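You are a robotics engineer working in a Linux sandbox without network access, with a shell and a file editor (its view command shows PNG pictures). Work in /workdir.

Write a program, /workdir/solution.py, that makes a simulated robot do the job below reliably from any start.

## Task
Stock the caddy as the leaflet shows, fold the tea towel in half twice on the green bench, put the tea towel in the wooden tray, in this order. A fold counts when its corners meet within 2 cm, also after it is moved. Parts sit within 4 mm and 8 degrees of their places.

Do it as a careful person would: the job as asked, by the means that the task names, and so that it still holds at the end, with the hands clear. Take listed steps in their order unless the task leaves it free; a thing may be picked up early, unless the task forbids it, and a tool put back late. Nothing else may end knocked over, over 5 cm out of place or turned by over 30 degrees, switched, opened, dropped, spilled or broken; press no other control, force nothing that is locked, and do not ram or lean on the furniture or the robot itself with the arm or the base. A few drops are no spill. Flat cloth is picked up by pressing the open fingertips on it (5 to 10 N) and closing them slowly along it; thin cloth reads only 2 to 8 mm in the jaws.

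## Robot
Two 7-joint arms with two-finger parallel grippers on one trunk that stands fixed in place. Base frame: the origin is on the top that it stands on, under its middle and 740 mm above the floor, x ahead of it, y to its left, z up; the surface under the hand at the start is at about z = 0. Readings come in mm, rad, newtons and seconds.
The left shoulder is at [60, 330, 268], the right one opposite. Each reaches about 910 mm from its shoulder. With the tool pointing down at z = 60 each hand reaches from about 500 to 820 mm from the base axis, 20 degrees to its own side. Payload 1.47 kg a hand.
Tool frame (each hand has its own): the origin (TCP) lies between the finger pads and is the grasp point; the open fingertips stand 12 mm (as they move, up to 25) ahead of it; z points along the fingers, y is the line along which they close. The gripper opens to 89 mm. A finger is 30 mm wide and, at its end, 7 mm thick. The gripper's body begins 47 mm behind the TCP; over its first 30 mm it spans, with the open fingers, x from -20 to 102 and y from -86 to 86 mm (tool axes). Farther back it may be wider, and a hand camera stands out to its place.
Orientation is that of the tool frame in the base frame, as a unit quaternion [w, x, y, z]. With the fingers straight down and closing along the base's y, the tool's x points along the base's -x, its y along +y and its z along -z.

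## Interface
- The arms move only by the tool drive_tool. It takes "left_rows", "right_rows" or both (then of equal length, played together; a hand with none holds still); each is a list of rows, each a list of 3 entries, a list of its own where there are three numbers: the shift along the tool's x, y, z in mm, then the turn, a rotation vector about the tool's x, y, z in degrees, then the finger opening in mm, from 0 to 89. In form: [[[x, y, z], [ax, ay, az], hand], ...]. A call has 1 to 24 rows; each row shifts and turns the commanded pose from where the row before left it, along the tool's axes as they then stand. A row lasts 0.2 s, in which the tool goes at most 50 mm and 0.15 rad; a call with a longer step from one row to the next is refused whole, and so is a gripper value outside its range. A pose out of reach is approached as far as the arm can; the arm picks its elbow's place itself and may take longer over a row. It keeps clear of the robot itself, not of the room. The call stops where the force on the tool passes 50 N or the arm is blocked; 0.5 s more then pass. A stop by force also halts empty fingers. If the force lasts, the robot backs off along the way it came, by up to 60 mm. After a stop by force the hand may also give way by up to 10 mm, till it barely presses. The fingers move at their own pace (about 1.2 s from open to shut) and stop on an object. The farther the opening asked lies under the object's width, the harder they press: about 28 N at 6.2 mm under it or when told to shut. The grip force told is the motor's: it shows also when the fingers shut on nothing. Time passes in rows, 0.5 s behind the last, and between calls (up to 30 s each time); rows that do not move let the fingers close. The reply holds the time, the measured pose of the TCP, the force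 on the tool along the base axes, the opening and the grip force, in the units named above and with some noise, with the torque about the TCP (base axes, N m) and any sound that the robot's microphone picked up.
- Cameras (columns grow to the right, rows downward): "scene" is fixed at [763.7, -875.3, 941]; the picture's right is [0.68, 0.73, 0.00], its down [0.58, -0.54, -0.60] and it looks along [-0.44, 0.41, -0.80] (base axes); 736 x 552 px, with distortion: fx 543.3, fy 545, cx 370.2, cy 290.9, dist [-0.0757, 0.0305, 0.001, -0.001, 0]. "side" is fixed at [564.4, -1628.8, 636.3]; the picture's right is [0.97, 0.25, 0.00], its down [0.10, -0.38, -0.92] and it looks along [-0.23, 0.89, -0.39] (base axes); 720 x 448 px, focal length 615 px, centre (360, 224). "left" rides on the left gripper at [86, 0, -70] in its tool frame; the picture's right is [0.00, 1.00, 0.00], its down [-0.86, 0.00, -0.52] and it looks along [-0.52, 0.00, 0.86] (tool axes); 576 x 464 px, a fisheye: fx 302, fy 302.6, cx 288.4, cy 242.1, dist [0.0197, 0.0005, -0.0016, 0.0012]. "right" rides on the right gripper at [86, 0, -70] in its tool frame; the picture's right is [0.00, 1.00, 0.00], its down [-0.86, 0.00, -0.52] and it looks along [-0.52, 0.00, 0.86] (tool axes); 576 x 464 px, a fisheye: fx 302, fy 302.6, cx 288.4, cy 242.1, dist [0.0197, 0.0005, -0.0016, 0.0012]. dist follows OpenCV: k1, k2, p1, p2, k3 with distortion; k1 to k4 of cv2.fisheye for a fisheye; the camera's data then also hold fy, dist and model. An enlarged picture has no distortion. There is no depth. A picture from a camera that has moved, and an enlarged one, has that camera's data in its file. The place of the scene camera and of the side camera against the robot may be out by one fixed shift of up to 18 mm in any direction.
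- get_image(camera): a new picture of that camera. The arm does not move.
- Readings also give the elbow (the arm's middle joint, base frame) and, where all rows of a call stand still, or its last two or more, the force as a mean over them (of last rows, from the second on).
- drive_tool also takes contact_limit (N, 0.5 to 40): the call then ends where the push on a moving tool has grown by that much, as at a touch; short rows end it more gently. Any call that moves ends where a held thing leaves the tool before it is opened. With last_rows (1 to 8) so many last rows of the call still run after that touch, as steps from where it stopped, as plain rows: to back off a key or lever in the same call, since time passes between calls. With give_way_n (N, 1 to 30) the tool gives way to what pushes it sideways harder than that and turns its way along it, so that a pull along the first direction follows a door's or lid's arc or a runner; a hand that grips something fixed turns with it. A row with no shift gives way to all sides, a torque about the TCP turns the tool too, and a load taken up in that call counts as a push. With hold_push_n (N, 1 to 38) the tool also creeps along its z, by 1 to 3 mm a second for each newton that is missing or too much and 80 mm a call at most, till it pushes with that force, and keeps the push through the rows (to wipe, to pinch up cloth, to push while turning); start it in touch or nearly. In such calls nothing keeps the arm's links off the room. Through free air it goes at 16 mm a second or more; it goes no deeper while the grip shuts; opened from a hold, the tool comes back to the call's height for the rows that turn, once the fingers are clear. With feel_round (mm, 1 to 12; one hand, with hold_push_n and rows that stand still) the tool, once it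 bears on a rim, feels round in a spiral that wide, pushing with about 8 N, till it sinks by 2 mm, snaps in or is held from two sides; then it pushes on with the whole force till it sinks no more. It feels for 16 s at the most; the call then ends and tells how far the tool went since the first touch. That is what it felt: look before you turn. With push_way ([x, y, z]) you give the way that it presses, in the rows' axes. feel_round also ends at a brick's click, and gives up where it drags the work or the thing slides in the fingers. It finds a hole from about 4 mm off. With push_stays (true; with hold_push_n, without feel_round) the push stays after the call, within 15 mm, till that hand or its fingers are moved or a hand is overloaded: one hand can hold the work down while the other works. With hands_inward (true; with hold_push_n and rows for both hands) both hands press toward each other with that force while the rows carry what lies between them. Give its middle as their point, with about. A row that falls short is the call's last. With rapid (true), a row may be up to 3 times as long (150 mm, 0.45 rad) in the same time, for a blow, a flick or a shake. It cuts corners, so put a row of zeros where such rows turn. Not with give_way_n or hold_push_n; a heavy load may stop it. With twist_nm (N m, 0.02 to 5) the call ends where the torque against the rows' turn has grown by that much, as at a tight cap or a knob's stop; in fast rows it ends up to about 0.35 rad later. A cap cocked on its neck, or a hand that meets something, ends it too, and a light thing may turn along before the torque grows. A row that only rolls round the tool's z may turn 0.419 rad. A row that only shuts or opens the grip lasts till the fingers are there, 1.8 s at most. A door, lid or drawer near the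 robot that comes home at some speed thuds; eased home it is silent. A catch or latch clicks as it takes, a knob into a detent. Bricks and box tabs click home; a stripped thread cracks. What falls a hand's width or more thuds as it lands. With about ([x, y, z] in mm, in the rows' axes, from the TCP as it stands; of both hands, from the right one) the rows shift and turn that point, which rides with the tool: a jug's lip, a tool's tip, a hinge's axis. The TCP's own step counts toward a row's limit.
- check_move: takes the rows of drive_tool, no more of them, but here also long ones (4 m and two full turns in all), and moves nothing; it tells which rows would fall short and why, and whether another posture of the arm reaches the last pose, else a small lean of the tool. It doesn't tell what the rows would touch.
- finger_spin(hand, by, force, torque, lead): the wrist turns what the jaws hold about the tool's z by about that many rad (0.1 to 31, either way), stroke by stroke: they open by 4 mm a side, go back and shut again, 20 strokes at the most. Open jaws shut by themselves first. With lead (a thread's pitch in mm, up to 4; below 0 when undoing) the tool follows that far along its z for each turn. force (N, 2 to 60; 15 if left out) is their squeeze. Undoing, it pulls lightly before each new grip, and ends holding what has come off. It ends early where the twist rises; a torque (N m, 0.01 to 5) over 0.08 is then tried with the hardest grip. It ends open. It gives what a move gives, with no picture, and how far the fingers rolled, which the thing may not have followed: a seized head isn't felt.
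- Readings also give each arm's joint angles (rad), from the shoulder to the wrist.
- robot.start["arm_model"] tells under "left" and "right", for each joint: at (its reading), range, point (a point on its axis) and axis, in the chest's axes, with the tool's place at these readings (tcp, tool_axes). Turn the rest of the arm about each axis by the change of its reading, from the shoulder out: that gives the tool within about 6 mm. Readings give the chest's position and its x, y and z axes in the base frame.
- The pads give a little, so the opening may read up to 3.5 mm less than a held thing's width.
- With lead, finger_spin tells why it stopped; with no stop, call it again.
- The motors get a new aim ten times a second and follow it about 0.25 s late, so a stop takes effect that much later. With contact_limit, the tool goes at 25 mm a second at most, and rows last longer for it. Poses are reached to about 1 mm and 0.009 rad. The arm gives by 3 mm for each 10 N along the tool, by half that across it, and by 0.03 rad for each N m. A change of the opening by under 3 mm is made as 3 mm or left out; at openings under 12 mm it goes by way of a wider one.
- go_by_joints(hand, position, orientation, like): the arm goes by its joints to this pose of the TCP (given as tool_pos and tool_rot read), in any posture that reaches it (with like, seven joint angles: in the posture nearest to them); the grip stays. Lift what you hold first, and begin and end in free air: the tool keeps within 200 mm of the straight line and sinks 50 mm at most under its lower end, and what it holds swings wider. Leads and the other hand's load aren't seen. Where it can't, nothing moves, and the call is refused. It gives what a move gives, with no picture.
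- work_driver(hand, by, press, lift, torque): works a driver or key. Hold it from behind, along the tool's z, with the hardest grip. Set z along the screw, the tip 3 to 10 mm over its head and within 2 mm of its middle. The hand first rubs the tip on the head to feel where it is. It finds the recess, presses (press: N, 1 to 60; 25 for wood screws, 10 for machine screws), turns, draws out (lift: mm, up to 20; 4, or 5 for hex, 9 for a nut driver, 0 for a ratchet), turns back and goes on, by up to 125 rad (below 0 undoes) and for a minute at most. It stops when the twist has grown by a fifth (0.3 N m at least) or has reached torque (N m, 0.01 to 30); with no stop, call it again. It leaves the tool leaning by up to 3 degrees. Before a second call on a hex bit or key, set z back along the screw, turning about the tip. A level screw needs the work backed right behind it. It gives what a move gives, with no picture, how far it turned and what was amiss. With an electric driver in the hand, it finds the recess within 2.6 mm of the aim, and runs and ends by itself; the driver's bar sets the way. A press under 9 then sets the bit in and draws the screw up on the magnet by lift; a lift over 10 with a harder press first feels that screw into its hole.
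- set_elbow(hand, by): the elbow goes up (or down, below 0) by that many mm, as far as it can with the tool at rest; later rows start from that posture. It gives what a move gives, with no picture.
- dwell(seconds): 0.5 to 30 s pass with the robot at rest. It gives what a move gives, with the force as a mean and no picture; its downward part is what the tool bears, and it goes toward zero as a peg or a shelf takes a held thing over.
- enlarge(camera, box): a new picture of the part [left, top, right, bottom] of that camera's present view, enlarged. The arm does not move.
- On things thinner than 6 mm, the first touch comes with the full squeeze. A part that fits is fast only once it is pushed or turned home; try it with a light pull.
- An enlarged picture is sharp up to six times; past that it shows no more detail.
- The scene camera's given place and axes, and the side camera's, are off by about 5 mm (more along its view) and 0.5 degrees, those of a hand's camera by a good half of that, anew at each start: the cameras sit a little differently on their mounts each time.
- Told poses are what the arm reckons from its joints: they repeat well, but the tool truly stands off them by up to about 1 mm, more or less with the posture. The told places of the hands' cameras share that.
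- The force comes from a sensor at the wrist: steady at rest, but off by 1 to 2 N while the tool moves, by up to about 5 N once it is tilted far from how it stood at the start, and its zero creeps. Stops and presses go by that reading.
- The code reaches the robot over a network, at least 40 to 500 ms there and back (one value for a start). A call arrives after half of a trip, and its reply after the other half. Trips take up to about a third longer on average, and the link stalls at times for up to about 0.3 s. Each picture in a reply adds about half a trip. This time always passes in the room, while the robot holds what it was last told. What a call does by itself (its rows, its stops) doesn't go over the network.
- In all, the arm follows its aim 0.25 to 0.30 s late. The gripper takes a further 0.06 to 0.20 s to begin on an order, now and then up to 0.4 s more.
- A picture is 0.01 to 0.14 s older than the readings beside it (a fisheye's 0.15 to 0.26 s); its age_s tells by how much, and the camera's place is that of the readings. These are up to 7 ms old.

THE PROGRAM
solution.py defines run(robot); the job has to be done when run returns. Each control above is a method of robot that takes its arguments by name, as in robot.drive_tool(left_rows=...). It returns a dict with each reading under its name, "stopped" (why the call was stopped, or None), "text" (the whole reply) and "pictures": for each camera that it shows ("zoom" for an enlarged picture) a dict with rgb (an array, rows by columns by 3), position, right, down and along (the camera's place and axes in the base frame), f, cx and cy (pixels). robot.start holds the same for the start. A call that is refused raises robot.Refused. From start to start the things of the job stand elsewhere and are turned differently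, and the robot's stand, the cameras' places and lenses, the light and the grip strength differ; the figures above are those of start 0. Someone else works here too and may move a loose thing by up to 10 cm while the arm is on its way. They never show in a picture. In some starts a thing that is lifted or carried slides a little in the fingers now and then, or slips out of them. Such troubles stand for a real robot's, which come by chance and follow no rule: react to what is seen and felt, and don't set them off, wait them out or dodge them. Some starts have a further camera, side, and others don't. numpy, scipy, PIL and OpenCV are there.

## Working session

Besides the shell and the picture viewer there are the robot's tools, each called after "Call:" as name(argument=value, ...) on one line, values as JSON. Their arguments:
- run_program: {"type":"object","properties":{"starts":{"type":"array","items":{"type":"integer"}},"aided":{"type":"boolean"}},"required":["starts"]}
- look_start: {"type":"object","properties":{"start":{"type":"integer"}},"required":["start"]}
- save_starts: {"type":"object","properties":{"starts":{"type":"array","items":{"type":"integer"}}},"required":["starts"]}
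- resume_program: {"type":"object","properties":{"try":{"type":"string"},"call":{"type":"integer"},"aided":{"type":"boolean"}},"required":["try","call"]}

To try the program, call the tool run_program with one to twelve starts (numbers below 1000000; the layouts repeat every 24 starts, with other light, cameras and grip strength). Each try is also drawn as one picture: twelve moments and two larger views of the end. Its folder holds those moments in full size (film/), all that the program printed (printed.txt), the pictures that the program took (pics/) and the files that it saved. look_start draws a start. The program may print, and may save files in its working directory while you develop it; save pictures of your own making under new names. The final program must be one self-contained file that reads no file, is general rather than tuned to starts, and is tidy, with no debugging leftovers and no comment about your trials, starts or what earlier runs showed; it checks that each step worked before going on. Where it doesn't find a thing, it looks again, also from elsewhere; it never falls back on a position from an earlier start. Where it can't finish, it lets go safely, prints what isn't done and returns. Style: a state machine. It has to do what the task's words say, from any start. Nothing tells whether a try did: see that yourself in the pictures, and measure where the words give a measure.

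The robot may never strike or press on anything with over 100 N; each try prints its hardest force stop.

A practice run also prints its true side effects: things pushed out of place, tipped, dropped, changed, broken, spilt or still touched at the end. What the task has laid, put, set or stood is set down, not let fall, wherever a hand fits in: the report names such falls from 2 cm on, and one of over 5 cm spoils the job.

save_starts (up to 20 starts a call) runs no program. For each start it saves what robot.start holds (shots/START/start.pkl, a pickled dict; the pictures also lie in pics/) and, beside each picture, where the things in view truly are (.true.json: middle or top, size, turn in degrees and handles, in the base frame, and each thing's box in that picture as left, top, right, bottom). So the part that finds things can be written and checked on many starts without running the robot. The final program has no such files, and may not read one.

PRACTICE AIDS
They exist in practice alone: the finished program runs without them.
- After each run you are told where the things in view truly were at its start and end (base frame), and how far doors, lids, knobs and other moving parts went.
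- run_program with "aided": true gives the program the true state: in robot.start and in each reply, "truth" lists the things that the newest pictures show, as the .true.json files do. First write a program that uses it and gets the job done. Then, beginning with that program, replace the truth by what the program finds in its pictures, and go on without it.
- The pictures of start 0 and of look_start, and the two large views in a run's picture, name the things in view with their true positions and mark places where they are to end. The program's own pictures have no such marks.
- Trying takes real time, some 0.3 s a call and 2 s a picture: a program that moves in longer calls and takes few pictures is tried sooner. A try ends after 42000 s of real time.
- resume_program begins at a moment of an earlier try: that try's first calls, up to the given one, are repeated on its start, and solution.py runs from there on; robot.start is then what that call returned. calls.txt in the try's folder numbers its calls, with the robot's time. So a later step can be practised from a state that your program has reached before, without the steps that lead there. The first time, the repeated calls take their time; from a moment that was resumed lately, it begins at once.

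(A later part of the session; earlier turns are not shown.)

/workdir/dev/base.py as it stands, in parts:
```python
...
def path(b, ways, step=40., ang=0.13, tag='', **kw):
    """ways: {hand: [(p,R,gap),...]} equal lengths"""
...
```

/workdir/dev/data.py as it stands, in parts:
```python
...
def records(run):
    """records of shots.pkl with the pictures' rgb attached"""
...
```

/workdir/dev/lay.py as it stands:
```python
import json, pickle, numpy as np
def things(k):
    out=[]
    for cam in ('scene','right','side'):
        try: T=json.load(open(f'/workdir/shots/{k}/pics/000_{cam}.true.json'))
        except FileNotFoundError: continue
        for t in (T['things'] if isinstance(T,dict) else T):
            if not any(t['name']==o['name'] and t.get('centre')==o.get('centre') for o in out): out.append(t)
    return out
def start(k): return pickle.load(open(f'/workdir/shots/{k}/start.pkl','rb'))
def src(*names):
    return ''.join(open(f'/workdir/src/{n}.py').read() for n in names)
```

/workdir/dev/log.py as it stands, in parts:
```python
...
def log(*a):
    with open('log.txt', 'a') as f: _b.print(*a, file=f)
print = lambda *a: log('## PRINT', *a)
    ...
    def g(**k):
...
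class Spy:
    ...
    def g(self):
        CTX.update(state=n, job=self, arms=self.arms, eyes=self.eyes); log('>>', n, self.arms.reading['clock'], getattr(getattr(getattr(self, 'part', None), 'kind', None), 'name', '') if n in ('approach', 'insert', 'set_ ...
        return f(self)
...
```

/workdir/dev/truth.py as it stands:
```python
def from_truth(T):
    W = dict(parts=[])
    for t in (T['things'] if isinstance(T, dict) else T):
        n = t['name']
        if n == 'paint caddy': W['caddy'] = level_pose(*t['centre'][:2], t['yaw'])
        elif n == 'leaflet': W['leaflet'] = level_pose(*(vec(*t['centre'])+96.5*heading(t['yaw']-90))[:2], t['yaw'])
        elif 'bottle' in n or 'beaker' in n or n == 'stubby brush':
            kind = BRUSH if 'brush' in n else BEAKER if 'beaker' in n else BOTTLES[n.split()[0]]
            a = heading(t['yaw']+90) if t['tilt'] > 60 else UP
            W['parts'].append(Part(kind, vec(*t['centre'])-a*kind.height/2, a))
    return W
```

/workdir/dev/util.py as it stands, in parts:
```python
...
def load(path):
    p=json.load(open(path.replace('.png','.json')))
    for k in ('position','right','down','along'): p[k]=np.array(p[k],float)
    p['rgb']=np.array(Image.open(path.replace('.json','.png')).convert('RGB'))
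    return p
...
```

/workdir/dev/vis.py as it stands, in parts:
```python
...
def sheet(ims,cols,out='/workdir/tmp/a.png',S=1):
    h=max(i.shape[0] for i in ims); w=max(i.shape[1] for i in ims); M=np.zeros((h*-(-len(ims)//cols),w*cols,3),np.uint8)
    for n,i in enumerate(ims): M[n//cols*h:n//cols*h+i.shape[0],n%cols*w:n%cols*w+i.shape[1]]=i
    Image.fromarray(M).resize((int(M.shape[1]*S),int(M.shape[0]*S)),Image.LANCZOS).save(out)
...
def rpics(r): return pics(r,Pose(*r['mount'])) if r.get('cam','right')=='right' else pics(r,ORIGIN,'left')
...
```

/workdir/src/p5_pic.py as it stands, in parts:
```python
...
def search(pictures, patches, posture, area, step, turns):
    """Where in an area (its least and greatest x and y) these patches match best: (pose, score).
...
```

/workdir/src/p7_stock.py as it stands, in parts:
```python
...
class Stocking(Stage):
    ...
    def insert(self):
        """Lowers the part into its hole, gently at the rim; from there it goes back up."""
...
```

Call:
run_program(starts=[0,1,2,3,4,5,6,7], aided=true)

```text
start 0: the program ran to its end; ended at 165 s after 78 calls; force stops 0; side effects: none; picture: runs/023_start0/film.png
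truly, at the start (base frame, mm): paint caddy middle [183.0, -655.0, 23.0], turned 106.0 degrees; rinsing beaker middle [331.0, -815.0, 35.0], turned 63.0 degrees; purple paint bottle middle [430.0, -783.0, 50.0], turned 177.0 degrees; orange paint bottle middle [425.0, -700.0, 50.0], turned 159.0 degrees; black paint bottle middle [365.0, -703.0, 50.0], turned -179.0 degrees; stubby brush middle [392.0, -639.0, 22.0], turned 99.0 degrees; stubby brush middle [385.0, -597.0, 22.0], turned 99.0 degrees; stubby brush middle [378.0, -556.0, 22.0], turned 99.0 degrees; tea towel middle [300.0, -306.0, 1.0], its own corners [[449.0, -121.0, 1.0], [166.0, -119.0, 1.0], [157.0, -482.0, 1.0], [440.0, -485.0, 1.0]], 100% lying open; green bench top [170.0, -280.0, 0.0], turned 90.0 degrees; towel tray top [320.0, 10.0, 5.0], turned 90.0 degrees; leaflet middle [-30.0, -709.0, 133.0], turned 90.0 degrees; wooden tray middle [320.0, 10.0, 15.0], turned 90.0 degrees
truly, at the end (base frame, mm): paint caddy middle [183.0, -655.0, 23.0], turned 106.0 degrees; rinsing beaker middle [331.0, -815.0, 35.0], turned 63.0 degrees; purple paint bottle middle [430.0, -783.0, 50.0], turned 177.0 degrees; orange paint bottle middle [425.0, -700.0, 50.0], turned 159.0 degrees; black paint bottle middle [365.0, -703.0, 50.0], turned -179.0 degrees; stubby brush middle [392.0, -639.0, 22.0], turned 99.0 degrees; stubby brush middle [385.0, -597.0, 22.0], turned 99.0 degrees; stubby brush middle [378.0, -556.0, 22.0], turned 99.0 degrees; tea towel middle [326.0, 9.0, 15.0], its own corners [[419.0, -67.0, 8.0], [419.0, -49.0, 11.0], [419.0, -61.0, 6.0], [270.0, -17.0, 9.0]], 25% lying open; green bench top [170.0, -280.0, 0.0], turned 90.0 degrees; towel tray top [320.0, 10.0, 5.0], turned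 90.0 degrees; wooden tray middle [320.0, 10.0, 15.0], turned 90.0 degrees

start 1: the program ran to its end; ended at 265 s after 120 calls; force stops 0; side effects: none; picture: runs/023_start1/film.png
truly, at the start (base frame, mm): paint caddy middle [147.0, -657.0, 23.0], turned 92.0 degrees; rinsing beaker middle [303.0, -824.0, 35.0], turned 66.0 degrees; purple paint bottle middle [423.0, -820.0, 50.0], turned -157.0 degrees; orange paint bottle middle [456.0, -681.0, 50.0], turned -160.0 degrees; black paint bottle middle [254.0, -734.0, 50.0], turned -140.0 degrees; stubby brush middle [398.0, -617.0, 22.0], turned 79.0 degrees; stubby brush middle [406.0, -576.0, 22.0], turned 79.0 degrees; stubby brush middle [414.0, -534.0, 22.0], turned 79.0 degrees; tea towel middle [300.0, -306.0, 1.0], its own corners [[449.0, -121.0, 1.0], [166.0, -119.0, 1.0], [157.0, -482.0, 1.0], [441.0, -484.0, 1.0]], 100% lying open; green bench top [170.0, -280.0, 0.0], turned 90.0 degrees; towel tray top [320.0, 10.0, 5.0], turned 90.0 degrees; wooden tray middle [320.0, 10.0, 15.0], turned 90.0 degrees; leaflet middle [-40.0, -644.0, 133.0], turned 94.0 degrees
truly, at the end (base frame, mm): paint caddy middle [147.0, -657.0, 23.0], turned 92.0 degrees; rinsing beaker middle [303.0, -824.0, 35.0], turned 66.0 degrees; purple paint bottle middle [423.0, -820.0, 50.0], turned -157.0 degrees; orange paint bottle middle [456.0, -681.0, 50.0], turned -160.0 degrees; black paint bottle middle [254.0, -734.0, 50.0], turned -140.0 degrees; stubby brush middle [398.0, -617.0, 22.0], turned 79.0 degrees; stubby brush middle [406.0, -576.0, 22.0], turned 79.0 degrees; stubby brush middle [414.0, -534.0, 22.0], turned 79.0 degrees; tea towel middle [493.0, -182.0, -9.0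], its own corners [[542.0, -250.0, -75.0], [534.0, -241.0, -75.0], [528.0, -243.0, -60.0], [522.0, -245.0, -58.0]], 19% lying open; green bench top [170.0, -280.0, 0.0], turned 90.0 degrees; towel tray top [320.0, 10.0, 5.0], turned 90.0 degrees; wooden tray middle [320.0, 10.0, 15.0], turned 90.0 degrees

start 2: the program ran to its end; ended at 279 s after 133 calls; force stops 0; side effects: none; picture: runs/023_start2/film.png
truly, at the start (base frame, mm): paint caddy middle [162.0, -681.0, 23.0], turned 90.0 degrees; rinsing beaker middle [330.0, -733.0, 35.0], turned 93.0 degrees; purple paint bottle middle [425.0, -835.0, 50.0], turned 171.0 degrees; orange paint bottle middle [474.0, -712.0, 50.0], turned -174.0 degrees; black paint bottle middle [265.0, -722.0, 50.0], turned -157.0 degrees; stubby brush middle [402.0, -619.0, 22.0], turned 110.0 degrees; stubby brush middle [388.0, -580.0, 22.0], turned 110.0 degrees; stubby brush middle [374.0, -540.0, 22.0], turned 110.0 degrees; tea towel middle [300.0, -306.0, 1.0], its own corners [[449.0, -121.0, 1.0], [166.0, -119.0, 1.0], [157.0, -482.0, 1.0], [440.0, -485.0, 1.0]], 100% lying open; green bench top [170.0, -280.0, 0.0], turned 90.0 degrees; towel tray top [320.0, 10.0, 5.0], turned 90.0 degrees; leaflet middle [-25.0, -631.0, 133.0], turned 86.0 degrees; wooden tray middle [320.0, 10.0, 15.0], turned 90.0 degrees; brush rest middle [397.0, -577.0, 12.0], turned 110.0 degrees
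truly, at the end (base frame, mm): paint caddy middle [162.0, -681.0, 23.0], turned 90.0 degrees; rinsing beaker middle [330.0, -733.0, 35.0], turned 93.0 degrees; purple paint bottle middle [425.0, -835.0, 50.0], turned 171.0 degrees; orange paint bottle middle [474.0, -712.0, 50.0], turned -174.0 degrees; black paint bottle middle [265.0, -722.0, 50.0], turned -157.0 degrees; stubby brush middle [402.0, -619.0, 22.0], turned 110.0 degrees; stubby brush middle [388.0, -580.0, 22.0], turned 110.0 degrees; stubby brush middle [374.0, -540.0, 22.0], turned 110.0 degrees; tea towel middle [276.0, -12.0, 17.0], its own corners [[251.0, -68.0, 29.0], [258.0, -52.0, 24.0], [365.0, -117.0, 17.0], [354.0, -119.0, 6.0]], 30% lying open; green bench top [170.0, -280.0, 0.0], turned 90.0 degrees; towel tray top [319.0, 10.0, 5.0], turned 90.0 degrees; wooden tray middle [319.0, 10.0, 15.0], turned 90.0 degrees

start 3: the program ran to its end; ended at 305 s after 140 calls; force stops 0; side effects: none; picture: runs/023_start3/film.png
truly, at the start (base frame, mm): paint caddy middle [192.0, -643.0, 23.0], turned 87.0 degrees; rinsing beaker middle [372.0, -759.0, 35.0], turned 86.0 degrees; purple paint bottle middle [477.0, -761.0, 50.0], turned -157.0 degrees; orange paint bottle middle [310.0, -605.0, 50.0], turned 165.0 degrees; black paint bottle middle [353.0, -672.0, 50.0], turned -164.0 degrees; stubby brush middle [444.0, -601.0, 22.0], turned 111.0 degrees; stubby brush middle [429.0, -562.0, 22.0], turned 111.0 degrees; stubby brush middle [414.0, -522.0, 22.0], turned 111.0 degrees; tea towel middle [300.0, -306.0, 1.0], its own corners [[449.0, -121.0, 1.0], [166.0, -119.0, 1.0], [157.0, -482.0, 1.0], [440.0, -485.0, 1.0]], 100% lying open; green bench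 top [170.0, -280.0, 0.0], turned 90.0 degrees; towel tray top [320.0, 10.0, 5.0], turned 90.0 degrees; leaflet middle [-11.0, -643.0, 133.0], turned 98.0 degrees; wooden tray middle [320.0, 10.0, 15.0], turned 90.0 degrees
truly, at the end (base frame, mm): paint caddy middle [192.0, -643.0, 23.0], turned 87.0 degrees; rinsing beaker middle [372.0, -759.0, 35.0], turned 86.0 degrees; purple paint bottle middle [477.0, -761.0, 50.0], turned -157.0 degrees; orange paint bottle middle [310.0, -605.0, 50.0], turned 165.0 degrees; black paint bottle middle [353.0, -672.0, 50.0], turned -164.0 degrees; stubby brush middle [444.0, -601.0, 22.0], turned 111.0 degrees; stubby brush middle [429.0, -562.0, 22.0], turned 111.0 degrees; stubby brush middle [414.0, -522.0, 22.0], turned 111.0 degrees; tea towel middle [269.0, -55.0, 20.0], its own corners [[250.0, -73.0, 32.0], [259.0, -65.0, 26.0], [223.0, -177.0, 13.0], [316.0, -143.0, 2.0]], 27% lying open; green bench top [170.0, -280.0, 0.0], turned 90.0 degrees; towel tray top [318.0, 10.0, 5.0], turned 90.0 degrees; wooden tray middle [318.0, 10.0, 15.0], turned 90.0 degrees

start 4: the program ran to its end; ended at 297 s after 142 calls; force stops 0; side effects: none; picture: runs/023_start4/film.png
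truly, at the start (base frame, mm): paint caddy middle [155.0, -664.0, 23.0], turned 78.0 degrees; rinsing beaker middle [307.0, -774.0, 35.0], turned 100.0 degrees; purple paint bottle middle [331.0, -856.0, 50.0], turned -142.0 degrees; orange paint bottle middle [398.0, -725.0, 50.0], turned -159.0 degrees; black paint bottle middle [317.0, -693.0, 50.0], turned 168.0 degrees; stubby brush middle [431.0, -611.0, 22.0], turned 112.0 degrees; stubby brush middle [416.0, -572.0, 22.0], turned 112.0 degrees; stubby brush middle [401.0, -533.0, 22.0], turned 112.0 degrees; tea towel middle [300.0, -306.0, 1.0], its own corners [[449.0, -121.0, 1.0], [166.0, -119.0, 1.0], [157.0, -482.0, 1.0], [441.0, -484.0, 1.0]], 100% lying open; green bench top [170.0, -280.0, 0.0], turned 90.0 degrees; towel tray top [320.0, 10.0, 5.0], turned 90.0 degrees; leaflet middle [-37.0, -630.0, 133.0], turned 90.0 degrees; wooden tray middle [320.0, 10.0, 15.0], turned 90.0 degrees
truly, at the end (base frame, mm): paint caddy middle [155.0, -664.0, 23.0], turned 78.0 degrees; rinsing beaker middle [307.0, -774.0, 35.0], turned 100.0 degrees; purple paint bottle middle [331.0, -856.0, 50.0], turned -142.0 degrees; orange paint bottle middle [398.0, -725.0, 50.0], turned -159.0 degrees; black paint bottle middle [317.0, -693.0, 50.0], turned 168.0 degrees; stubby brush middle [431.0, -611.0, 22.0], turned 112.0 degrees; stubby brush middle [416.0, -572.0, 22.0], turned 112.0 degrees; stubby brush middle [401.0, -533.0, 22.0], turned 112.0 degrees; tea towel middle [463.0, -160.0, 6.0], its own corners [[555.0, -220.0, -4.0], [411.0, -86.0, 13.0], [549.0, -163.0, -73.0], [542.0, -218.0, -25.0]], 25% lying open; green bench top [170.0, -280.0, 0.0], turned 90.0 degrees; towel tray top [320.0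, 10.0, 5.0], turned 90.0 degrees; wooden tray middle [320.0, 10.0, 15.0], turned 90.0 degrees

start 5: the program ran to its end; ended at 291 s after 133 calls; force stops 0; side effects: none; picture: runs/023_start5/film.png
truly, at the start (base frame, mm): paint caddy middle [169.0, -615.0, 23.0], turned 91.0 degrees; rinsing beaker middle [196.0, -850.0, 35.0], turned 82.0 degrees; purple paint bottle middle [465.0, -760.0, 50.0], turned -170.0 degrees; orange paint bottle middle [393.0, -692.0, 50.0], turned 168.0 degrees; black paint bottle middle [335.0, -712.0, 50.0], turned 172.0 degrees; stubby brush middle [430.0, -621.0, 22.0], turned 82.0 degrees; stubby brush middle [436.0, -580.0, 22.0], turned 82.0 degrees; stubby brush middle [442.0, -538.0, 22.0], turned 82.0 degrees; tea towel middle [300.0, -306.0, 1.0], its own corners [[449.0, -121.0, 1.0], [166.0, -119.0, 1.0], [157.0, -482.0, 1.0], [440.0, -485.0, 1.0]], 100% lying open; green bench top [170.0, -280.0, 0.0], turned 90.0 degrees; towel tray top [320.0, 10.0, 5.0], turned 90.0 degrees; leaflet middle [-44.0, -644.0, 133.0], turned 95.0 degrees; wooden tray middle [320.0, 10.0, 15.0], turned 90.0 degrees
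truly, at the end (base frame, mm): paint caddy middle [169.0, -615.0, 23.0], turned 91.0 degrees; rinsing beaker middle [196.0, -850.0, 35.0], turned 82.0 degrees; purple paint bottle middle [465.0, -760.0, 50.0], turned -170.0 degrees; orange paint bottle middle [393.0, -692.0, 50.0], turned 168.0 degrees; black paint bottle middle [335.0, -712.0, 50.0], turned 172.0 degrees; stubby brush middle [430.0, -621.0, 22.0], turned 82.0 degrees; stubby brush middle [436.0, -580.0, 22.0], turned 82.0 degrees; stubby brush middle [442.0, -538.0, 22.0], turned 82.0 degrees; tea towel middle [483.0, -173.0, 7.0], its own corners [[565.0, -200.0, -16.0], [414.0, -197.0, 2.0], [528.0, -217.0, -73.0], [546.0, -209.0, -61.0]], 17% lying open; green bench top [170.0, -280.0, 0.0], turned 90.0 degrees; towel tray top [320.0, 10.0, 5.0], turned 90.0 degrees; wooden tray middle [320.0, 10.0, 15.0], turned 90.0 degrees

start 6: the program ran to its end; ended at 398 s after 181 calls; force stops 0; side effects: none; picture: runs/023_start6/film.png
truly, at the start (base frame, mm): paint caddy middle [143.0, -642.0, 23.0], turned 84.0 degrees; rinsing beaker middle [298.0, -745.0, 35.0], turned 74.0 degrees; purple paint bottle middle [330.0, -871.0, 50.0], turned -179.0 degrees; orange paint bottle middle [451.0, -732.0, 50.0], turned -169.0 degrees; black paint bottle middle [381.0, -713.0, 50.0], turned -158.0 degrees; stubby brush middle [391.0, -611.0, 22.0], turned 57.0 degrees; stubby brush middle [414.0, -576.0, 22.0], turned 57.0 degrees; stubby brush middle [437.0, -541.0, 22.0], turned 57.0 degrees; tea towel middle [300.0, -306.0, 1.0], its own corners [[449.0, -121.0, 1.0], [166.0, -119.0, 1.0], [157.0, -482.0, 1.0], [440.0, -485.0, 1.0]], 100% lying open; green bench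 top [170.0, -280.0, 0.0], turned 90.0 degrees; towel tray top [320.0, 10.0, 5.0], turned 90.0 degrees; leaflet middle [-59.0, -673.0, 133.0], turned 89.0 degrees; wooden tray middle [320.0, 10.0, 15.0], turned 90.0 degrees
truly, at the end (base frame, mm): paint caddy middle [143.0, -642.0, 23.0], turned 84.0 degrees; rinsing beaker middle [298.0, -745.0, 35.0], turned 74.0 degrees; purple paint bottle middle [330.0, -871.0, 50.0], turned -179.0 degrees; orange paint bottle middle [451.0, -732.0, 50.0], turned -169.0 degrees; black paint bottle middle [381.0, -713.0, 50.0], turned -158.0 degrees; stubby brush middle [391.0, -611.0, 22.0], turned 57.0 degrees; stubby brush middle [414.0, -576.0, 22.0], turned 57.0 degrees; stubby brush middle [437.0, -541.0, 22.0], turned 57.0 degrees; tea towel middle [318.0, 5.0, 16.0], its own corners [[429.0, -52.0, 6.0], [418.0, -54.0, 10.0], [406.0, -35.0, 6.0], [273.0, -70.0, 6.0]], 28% lying open; green bench top [170.0, -280.0, 0.0], turned 90.0 degrees; towel tray top [320.0, 10.0, 5.0], turned 90.0 degrees; wooden tray middle [320.0, 10.0, 15.0], turned 90.0 degrees

start 7: the program ran to its end; ended at 296 s after 124 calls; force stops 0; side effects: none; picture: runs/023_start7/film.png
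truly, at the start (base frame, mm): paint caddy middle [219.0, -618.0, 23.0], turned 92.0 degrees; rinsing beaker middle [310.0, -783.0, 35.0], turned 95.0 degrees; purple paint bottle middle [396.0, -845.0, 50.0], turned 180.0 degrees; orange paint bottle middle [417.0, -736.0, 50.0], turned 161.0 degrees; black paint bottle middle [352.0, -685.0, 50.0], turned 157.0 degrees; stubby brush middle [406.0, -604.0, 22.0], turned 65.0 degrees; stubby brush middle [424.0, -566.0, 22.0], turned 65.0 degrees; stubby brush middle [442.0, -528.0, 22.0], turned 65.0 degrees; tea towel middle [300.0, -306.0, 1.0], its own corners [[449.0, -121.0, 1.0], [166.0, -119.0, 1.0], [157.0, -482.0, 1.0], [441.0, -484.0, 1.0]], 100% lying open; green bench top [170.0, -280.0, 0.0], turned 90.0 degrees; towel tray top [320.0, 10.0, 5.0], turned 90.0 degrees; leaflet middle [-28.0, -660.0, 133.0], turned 89.0 degrees; wooden tray middle [320.0, 10.0, 15.0], turned 90.0 degrees
truly, at the end (base frame, mm): paint caddy middle [219.0, -618.0, 23.0], turned 92.0 degrees; rinsing beaker middle [310.0, -783.0, 35.0], turned 95.0 degrees; purple paint bottle middle [396.0, -845.0, 50.0], turned 180.0 degrees; orange paint bottle middle [417.0, -736.0, 50.0], turned 161.0 degrees; black paint bottle middle [352.0, -685.0, 50.0], turned 157.0 degrees; stubby brush middle [406.0, -604.0, 22.0], turned 65.0 degrees; stubby brush middle [424.0, -566.0, 22.0], turned 65.0 degrees; stubby brush middle [442.0, -528.0, 22.0], turned 65.0 degrees; tea towel middle [479.0, -180.0, -1.0], its own corners [[547.0, -255.0, -39.0], [543.0, -245.0, -41.0], [538.0, -246.0, -33.0], [534.0, -249.0, -31.0]], 23% lying open; green bench top [170.0, -280.0, 0.0], turned 90.0 degrees; towel tray top [320.0, 10.0,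 5.0], turned 90.0 degrees; wooden tray middle [320.0, 10.0, 15.0], turned 90.0 degrees
```

```bash
cd /workdir && cat > dev/tw.py <<'E'
"""python3 dev/tw.py RUN k [from-state] [n]: compact towel trace"""
import sys,re,ast
run,k=sys.argv[1:3]; frm=sys.argv[3] if len(sys.argv)>3 else 'take_strip'; n=int(sys.argv[4]) if len(sys.argv)>4 else 40
on=False; hand=''; out=[]
for l in open(f'/workdir/runs/{run}_start{k}/log.txt'):
    if l.startswith('>> '+frm): on=True
    m=re.search(r' r n\d+ (\[.*?\]) F.*? g(\S+)\(',l)
    if m: hand='h%d,%d,%d g%s'%(*ast.literal_eval(m.group(1)),m.group(2))
    if not on: continue
    if 'TOWEL' in l:
        c=ast.literal_eval(re.search(r'\[\[.*?\]\]',l).group()); out.append('%s %s | %s | %s'%(l.split()[1][:7],hand,' '.join('%d,%d,%d'%tuple(p) for p in c),re.search(r'max (\d+)',l).group(1)))
    elif 'JUT' in l or l.startswith('##'): out.append(l.strip()[:90])
print('\n'.join(out[:n]))
E
for k in 0 1 7; do echo s$k; python3 dev/tw.py 023 $k take_strip 30; done
```

```text
s0
JUT 37.1
take_st h512,-175,14 g72.1 | 535,-245,-28 533,-239,-28 191,-241,1 194,-247,3 | 345
take_st h513,-176,49 g72.1 | 551,-232,3 550,-229,4 191,-241,1 194,-247,3 | 360
take_st h543,-176,29 g10.5 | 558,-237,4 553,-223,-5 193,-242,1 196,-248,3 | 365
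take_st h543,-176,29 g10.5 | 558,-237,4 553,-223,-4 193,-242,1 196,-248,3 | 365
take_st h569,-175,56 g10.5 | 590,-233,28 586,-213,16 230,-243,1 233,-249,3 | 361
take_st h569,-175,56 g10.5 | 591,-235,32 587,-215,19 230,-243,1 233,-249,3 | 362
turn_st h559,-174,355 g3.1 | 544,-243,355 590,-212,339 544,-250,-5 534,-251,-2 | 360
turn_st h559,-174,355 g3.1 | 546,-244,356 590,-212,340 552,-249,-6 540,-250,-2 | 362
turn_st h287,-178,163 g3.1 | 277,-247,165 318,-212,144 541,-255,-14 539,-256,-15 | 319
turn_st h287,-178,163 g3.1 | 275,-247,166 318,-211,144 540,-255,-15 538,-256,-16 | 321
draw_in h287,-178,163 g3.1 | 276,-247,166 318,-211,143 540,-255,-15 539,-256,-15 | 320
JUT 29.9
fold_ov h287,-178,163 g3.1 | 276,-247,166 318,-211,143 540,-255,-15 538,-256,-16 | 320
fold_ov h433,-176,152 g3.1 | 427,-247,154 460,-214,133 539,-255,-16 537,-256,-17 | 204
fold_ov h433,-176,152 g3.1 | 434,-247,153 459,-214,133 539,-255,-16 537,-256,-17 | 199
fold_ov h433,-176,152 g3.1 | 431,-247,154 459,-214,133 539,-255,-16 537,-256,-17 | 202
fold_ov h533,-184,36 g3.1 | 541,-253,36 545,-232,18 539,-254,-19 538,-255,-20 | 56
fold_ov h534,-184,36 g16.1 | 551,-252,8 548,-233,7 540,-254,-19 538,-256,-19 | 36
fold_ov h560,-185,73 g16.1 | 548,-253,-6 547,-238,-7 539,-254,-19 538,-256,-20 | 24
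lift_ou h507,-187,15 g75.9 | 549,-253,-5 547,-238,-5 534,-253,-22 532,-255,-22 | 28
lift_ou h508,-187,49 g75.9 | 550,-250,18 548,-237,17 537,-242,-13 537,-255,-20 | 43
lift_ou h541,-187,30 g4.5 | 550,-255,25 544,-237,30 539,-242,-10 532,-255,-26 | 60
lift_ou h541,-187,30 g4.5 | 550,-255,25 545,-237,29 539,-242,-10 533,-255,-26 | 59
lift_ou h388,-189,227 g4.5 | 386,-260,227 391,-239,227 410,-246,196 398,-208,43 | 192
lift_ou h388,-189,227 g4.5 | 381,-260,227 391,-239,227 411,-246,196 403,-207,44 | 192
lay_in_ h236,3,222 g4.5 | 239,-67,222 239,-47,222 257,-49,187 228,-15,36 | 193
lay_in_ h236,3,222 g4.5 | 237,-68,222 239,-47,222 257,-49,187 239,-14,35 | 195
lay_in_ h236,3,222 g4.5 | 238,-67,222 240,-47,222 257,-49,187 230,-14,36 | 194
lay_in_ h396,1,43 g4.5 | 406,-67,40 402,-47,42 407,-54,6 271,-17,10 | 147
s1
JUT 34.4
take_st h511,-175,13 g72.0 | 538,-243,-26 536,-237,-26 191,-242,1 192,-246,3 | 348
take_st h510,-175,49 g72.0 | 550,-231,3 550,-226,5 191,-242,1 192,-246,3 | 359
take_st h542,-175,29 g11.7 | 552,-244,25 549,-233,22 191,-242,1 193,-246,3 | 362
take_st h569,-173,55 g10.8 | 579,-243,54 576,-233,50 229,-242,1 232,-247,3 | 354
take_st h569,-173,55 g10.8 | 579,-243,55 576,-233,51 229,-242,1 232,-247,3 | 354
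turn_st h559,-175,355 g10.8 | 572,-244,357 574,-232,352 522,-252,1 522,-253,3 | 360
turn_st h559,-175,355 g10.8 | 573,-243,358 580,-230,352 523,-252,0 522,-253,3 | 362
turn_st h288,-177,163 g10.8 | 286,-248,166 306,-232,162 539,-249,-20 537,-251,-20 | 314
turn_st h288,-177,163 g10.8 | 287,-248,166 309,-231,161 542,-249,-18 538,-251,-18 | 314
draw_in h288,-177,163 g10.8 | 287,-248,166 308,-231,161 540,-249,-20 537,-251,-19 | 314
JUT 30.3
fold_ov h288,-177,163 g10.8 | 287,-248,166 308,-231,161 540,-249,-19 537,-251,-19 | 313
fold_ov h432,-175,152 g10.8 | 442,-245,152 445,-234,145 538,-249,-21 535,-251,-21 | 198
fold_ov h432,-175,152 g10.8 | 444,-244,151 448,-233,143 538,-249,-21 535,-251,-21 | 196
fold_ov h432,-175,152 g10.8 | 445,-244,151 447,-233,144 538,-249,-21 535,-251,-21 | 196
fold_ov h535,-179,34 g10.8 | 549,-247,29 546,-236,26 540,-249,-25 532,-250,-27 | 59
fold_ov h535,-179,34 g10.8 | 549,-247,29 546,-236,26 541,-249,-24 535,-250,-26 | 57
fold_ov h535,-179,34 g15.9 | 552,-246,22 550,-237,15 541,-249,-24 534,-250,-26 | 51
fold_ov h563,-179,70 g15.9 | 587,-238,43 582,-232,44 533,-245,-43 525,-248,-43 | 106
fold_ov h552,-179,154 g15.9 | 550,-254,-60 541,-245,-62 536,-246,-47 529,-249,-45 | 26
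look_ov h440,-170,330 g88.5 | 542,-250,-75 534,-241,-75 528,-243,-60 522,-245,-58 | 27
## PRINT look_over: the towel's corners do not meet
## PRINT look_over: the towel's corners do not meet
## PRINT look_over: the towel's corners do not meet
## PRINT look_over: the towel's corners do not meet
## PRINT look_over: the towel's corners do not meet
## PRINT look_over: the towel's corners do not meet
## PRINT look_over: the towel's corners do not meet
## PRINT Not done: the tea towel is not in the tray.
s7
JUT 37.4
take_st h511,-174,14 g72.0 | 537,-242,-25 536,-236,-25 191,-239,1 192,-243,3 | 347
take_st h511,-174,49 g72.0 | 552,-235,13 549,-227,7 191,-239,1 192,-243,3 | 361
take_st h542,-173,30 g10.4 | 552,-243,23 549,-232,20 191,-239,1 193,-243,3 | 362
take_st h571,-174,55 g10.4 | 580,-245,51 577,-233,48 228,-239,1 230,-244,3 | 356
take_st h571,-174,55 g10.4 | 579,-245,53 577,-233,49 228,-239,1 230,-244,3 | 355
turn_st h560,-173,353 g10.4 | 592,-232,351 586,-225,349 520,-250,1 520,-250,3 | 358
turn_st h560,-173,353 g10.4 | 593,-232,353 589,-222,349 520,-250,1 520,-250,3 | 360
turn_st h288,-175,164 g10.4 | 296,-246,164 310,-228,160 541,-246,-20 538,-250,-19 | 306
turn_st h288,-175,164 g10.4 | 291,-247,166 309,-229,161 540,-246,-21 537,-250,-19 | 311
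draw_in h288,-175,164 g10.4 | 292,-247,165 308,-229,161 540,-246,-21 537,-250,-20 | 310
JUT 35.4
fold_ov h288,-175,164 g10.4 | 293,-247,165 308,-230,161 540,-246,-21 537,-250,-20 | 309
fold_ov h433,-173,151 g10.4 | 452,-241,146 448,-231,142 537,-246,-23 534,-250,-22 | 189
fold_ov h433,-173,151 g10.4 | 451,-241,146 448,-231,142 537,-246,-23 534,-250,-22 | 190
fold_ov h433,-173,151 g10.4 | 451,-241,146 447,-231,142 537,-246,-23 534,-250,-22 | 190
fold_ov h538,-177,36 g10.4 | 549,-247,31 546,-236,28 540,-245,-26 534,-249,-26 | 59
fold_ov h538,-177,36 g10.4 | 549,-247,31 545,-236,27 542,-245,-25 536,-249,-25 | 58
fold_ov h537,-177,35 g16.0 | 553,-245,21 550,-236,17 541,-246,-24 535,-249,-26 | 50
fold_ov h565,-178,72 g16.0 | 542,-255,-41 537,-245,-42 533,-246,-34 530,-249,-32 | 16
fold_ov h555,-178,154 g16.0 | 547,-255,-39 543,-245,-41 538,-246,-33 534,-249,-31 | 16
## PRINT look_over: the towel's corners do not meet
## PRINT look_over: the towel's corners do not meet
## PRINT look_over: the towel's corners do not meet
## PRINT look_over: the towel's corners do not meet
## PRINT look_over: the towel's corners do not meet
## PRINT look_over: the towel's corners do not meet
## PRINT look_over: the towel's corners do not meet
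## PRINT Not done: the tea towel is not in the tray.
## END
```

```bash
cd /workdir && cat > tmp/v30.py <<'E'
import sys; sys.path.insert(0,'/workdir/dev')
from vis import *
ims=[]
for k,tags in ((0,('take_strip','draw_in','lift_out')),(7,('take_strip','draw_in','fold_over'))):
    R=records(f'/workdir/runs/023_start{k}')
    for t in tags:
        r=[r for r in R if r['tag']==t][0]; im=rpics(r)[0].data['rgb']
        ims.append(cv2.resize(im[60:350,0:360] if r['cam']=='left' or t=='lift_out' else im[60:350,60:420],None,fx=1.1,fy=1.1))
sheet(ims,3)
E
python3 tmp/v30.py; for k in 2 3 4 5 6; do echo s$k; python3 dev/tw.py 023 $k take_strip 30 | grep -E 'JUT|g7|^take.*,(29|30) |fold_ov.*,(3.|7.|15.) g1[56]' | head -8; done
```

```text
s2
JUT 37.1
take_st h510,-173,14 g71.5 | 538,-244,-24 536,-235,-23 191,-236,1 192,-243,3 | 348
take_st h511,-172,49 g71.5 | 550,-231,-9 547,-226,-6 191,-236,1 192,-243,3 | 359
take_st h542,-173,30 g2.8 | 551,-245,22 547,-237,17 192,-236,1 193,-243,3 | 360
JUT 39.1
fold_ov h541,-162,36 g16.0 | 560,-234,16 555,-225,14 543,-229,-32 537,-237,-30 | 52
fold_ov h568,-162,72 g16.0 | 550,-236,-18 546,-228,-19 541,-229,-35 534,-237,-33 | 22
lift_ou h511,-178,14 g76.0 | 539,-237,-22 536,-229,-21 532,-229,-37 531,-237,-34 | 18
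s3
JUT 37.7
take_st h510,-175,13 g72.0 | 539,-244,-24 537,-237,-23 190,-239,1 191,-244,3 | 350
take_st h509,-174,49 g72.0 | 551,-232,-7 548,-227,-5 190,-239,1 191,-244,3 | 361
take_st h541,-175,30 g2.8 | 550,-246,22 548,-238,16 190,-239,1 192,-245,3 | 361
JUT 40.7
JUT 39.7
fold_ov h540,-167,34 g16.0 | 556,-237,13 551,-230,9 544,-231,-26 538,-240,-25 | 42
fold_ov h567,-166,71 g16.0 | 549,-240,-13 545,-233,-12 541,-231,-30 535,-241,-27 | 21
s4
JUT 38.3
take_st h510,-174,13 g72.0 | 535,-243,-28 532,-238,-28 194,-234,1 194,-242,3 | 342
take_st h511,-175,49 g72.0 | 554,-236,19 550,-230,-6 194,-234,1 194,-242,3 | 360
JUT 27.3
JUT 44.1
JUT 59.8
JUT 43.8
JUT -5.5
s5
JUT 37.4
take_st h513,-171,14 g72.0 | 536,-244,-29 534,-238,-29 195,-237,1 196,-244,3 | 342
take_st h512,-172,48 g72.0 | 554,-229,0 541,-237,-25 195,-237,1 196,-244,3 | 359
take_st h544,-172,30 g7.5 | 540,-218,47 543,-237,-26 196,-237,1 198,-244,3 | 348
JUT 22.4
JUT 43.4
JUT 41.4
JUT 40.4
s6
JUT 37.6
take_st h511,-173,13 g72.0 | 536,-243,-28 533,-237,-28 195,-240,1 195,-246,3 | 342
take_st h510,-172,49 g72.0 | 555,-235,11 550,-226,3 195,-240,1 195,-246,3 | 360
take_st h542,-172,30 g8.9 | 552,-230,-5 550,-227,-6 197,-239,1 199,-246,3 | 355
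JUT 14.6
JUT 16.6
JUT 19.6
JUT 23.6
```

View /workdir/tmp/a.png

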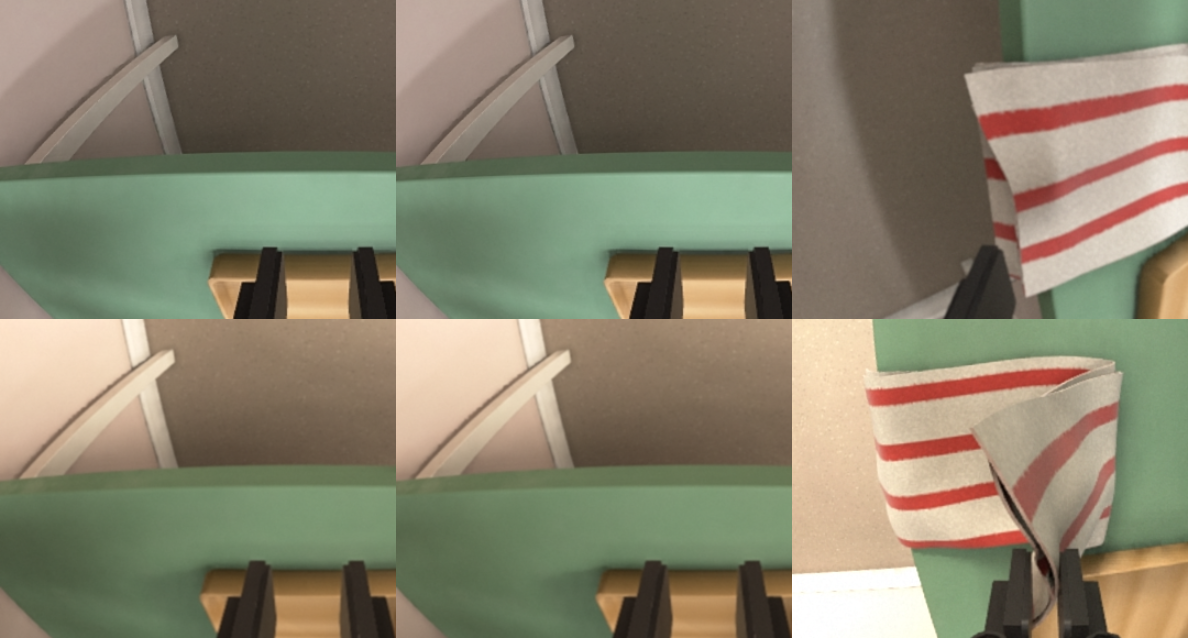

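```bash
cd /workdir && cat > tmp/v32.py <<'E'
import sys; sys.path.insert(0,'/workdir/dev')
import pickle, glob, numpy as np
for d in sorted(glob.glob(f'/workdir/runs/{sys.argv[1]}_start*')):
    R=pickle.load(open(d+'/shots.pkl','rb')); r=[r for r in R if r['tag']=='look_over' and [t for t in r['truth'] if t['name']=='tea towel'][0]['lies_open']<.6][0]
    t=[t for t in r['truth'] if t['name']=='tea towel'][0]; c=sorted(np.array(t['corners'])[:,:2].astype(int).tolist(),key=lambda p:(p[0]>400,p[1])); J=pickle.loads(r['job'])
    print(d[-2:],c,'skew',c[0][0]-c[1][0],'mid arc',(c[0][0]+c[1][0])/2+363-520,'edge %.1f'%(J['edge'][1][0]+J['edge'][2][0,1]*-170),J['open_size'].round(1))
E
python3 tmp/v32.py 023; python3 tmp/v32.py 022 | cut -d' ' -f1,10-
```

```text
t0 [[195, -247], [189, -106], [548, -246], [545, -106]] skew 6 mid arc 35.0 edge 518.4 [363. 284.]
t1 [[192, -246], [187, -105], [548, -245], [544, -105]] skew 5 mid arc 32.5 edge 518.4 [362.1 284. ]
t2 [[192, -243], [188, -103], [546, -245], [545, -109]] skew 4 mid arc 33.0 edge 519.1 [362.1 284.5]
t3 [[191, -244], [187, -103], [546, -245], [544, -105]] skew 4 mid arc 32.0 edge 518.7 [362.1 284. ]
t4 [[194, -242], [190, -101], [546, -245], [545, -105]] skew 4 mid arc 35.0 edge 520.5 [363.2 282.5]
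t5 [[196, -244], [190, -103], [546, -244], [544, -104]] skew 6 mid arc 36.0 edge 520.0 [361.1 283.5]
t6 [[195, -246], [189, -106], [547, -244], [545, -104]] skew 6 mid arc 35.0 edge 519.4 [362.1 284. ]
t7 [[192, -243], [187, -102], [547, -244], [545, -104]] skew 5 mid arc 32.5 edge 519.6 [361.6 284. ]
t0 skew 6 mid arc 30.0 edge 518.8 [365.1 283.5]
t1 skew 6 mid arc 25.0 edge 519.2 [362.6 283.5]
10 skew 4 mid arc 30.0 edge 518.1 [360.6 284.5]
11 skew 5 mid arc 24.5 edge 517.9 [361.2 283.5]
t2 skew 6 mid arc 30.0 edge 518.7 [363.1 283. ]
t3 skew 6 mid arc 30.0 edge 518.3 [364.1 284.5]
t4 skew 3 mid arc 33.5 edge 520.8 [363.2 283.5]
t5 skew 5 mid arc 31.5 edge 519.8 [361.6 283. ]
t6 skew 6 mid arc 30.0 edge 519.1 [364.1 282. ]
t7 skew 5 mid arc 31.5 edge 519.4 [362.1 285. ]
t8 skew 4 mid arc 31.0 edge 520.5 [362.6 283.5]
t9 skew 4 mid arc 30.0 edge 518.3 [361.6 281. ]
```

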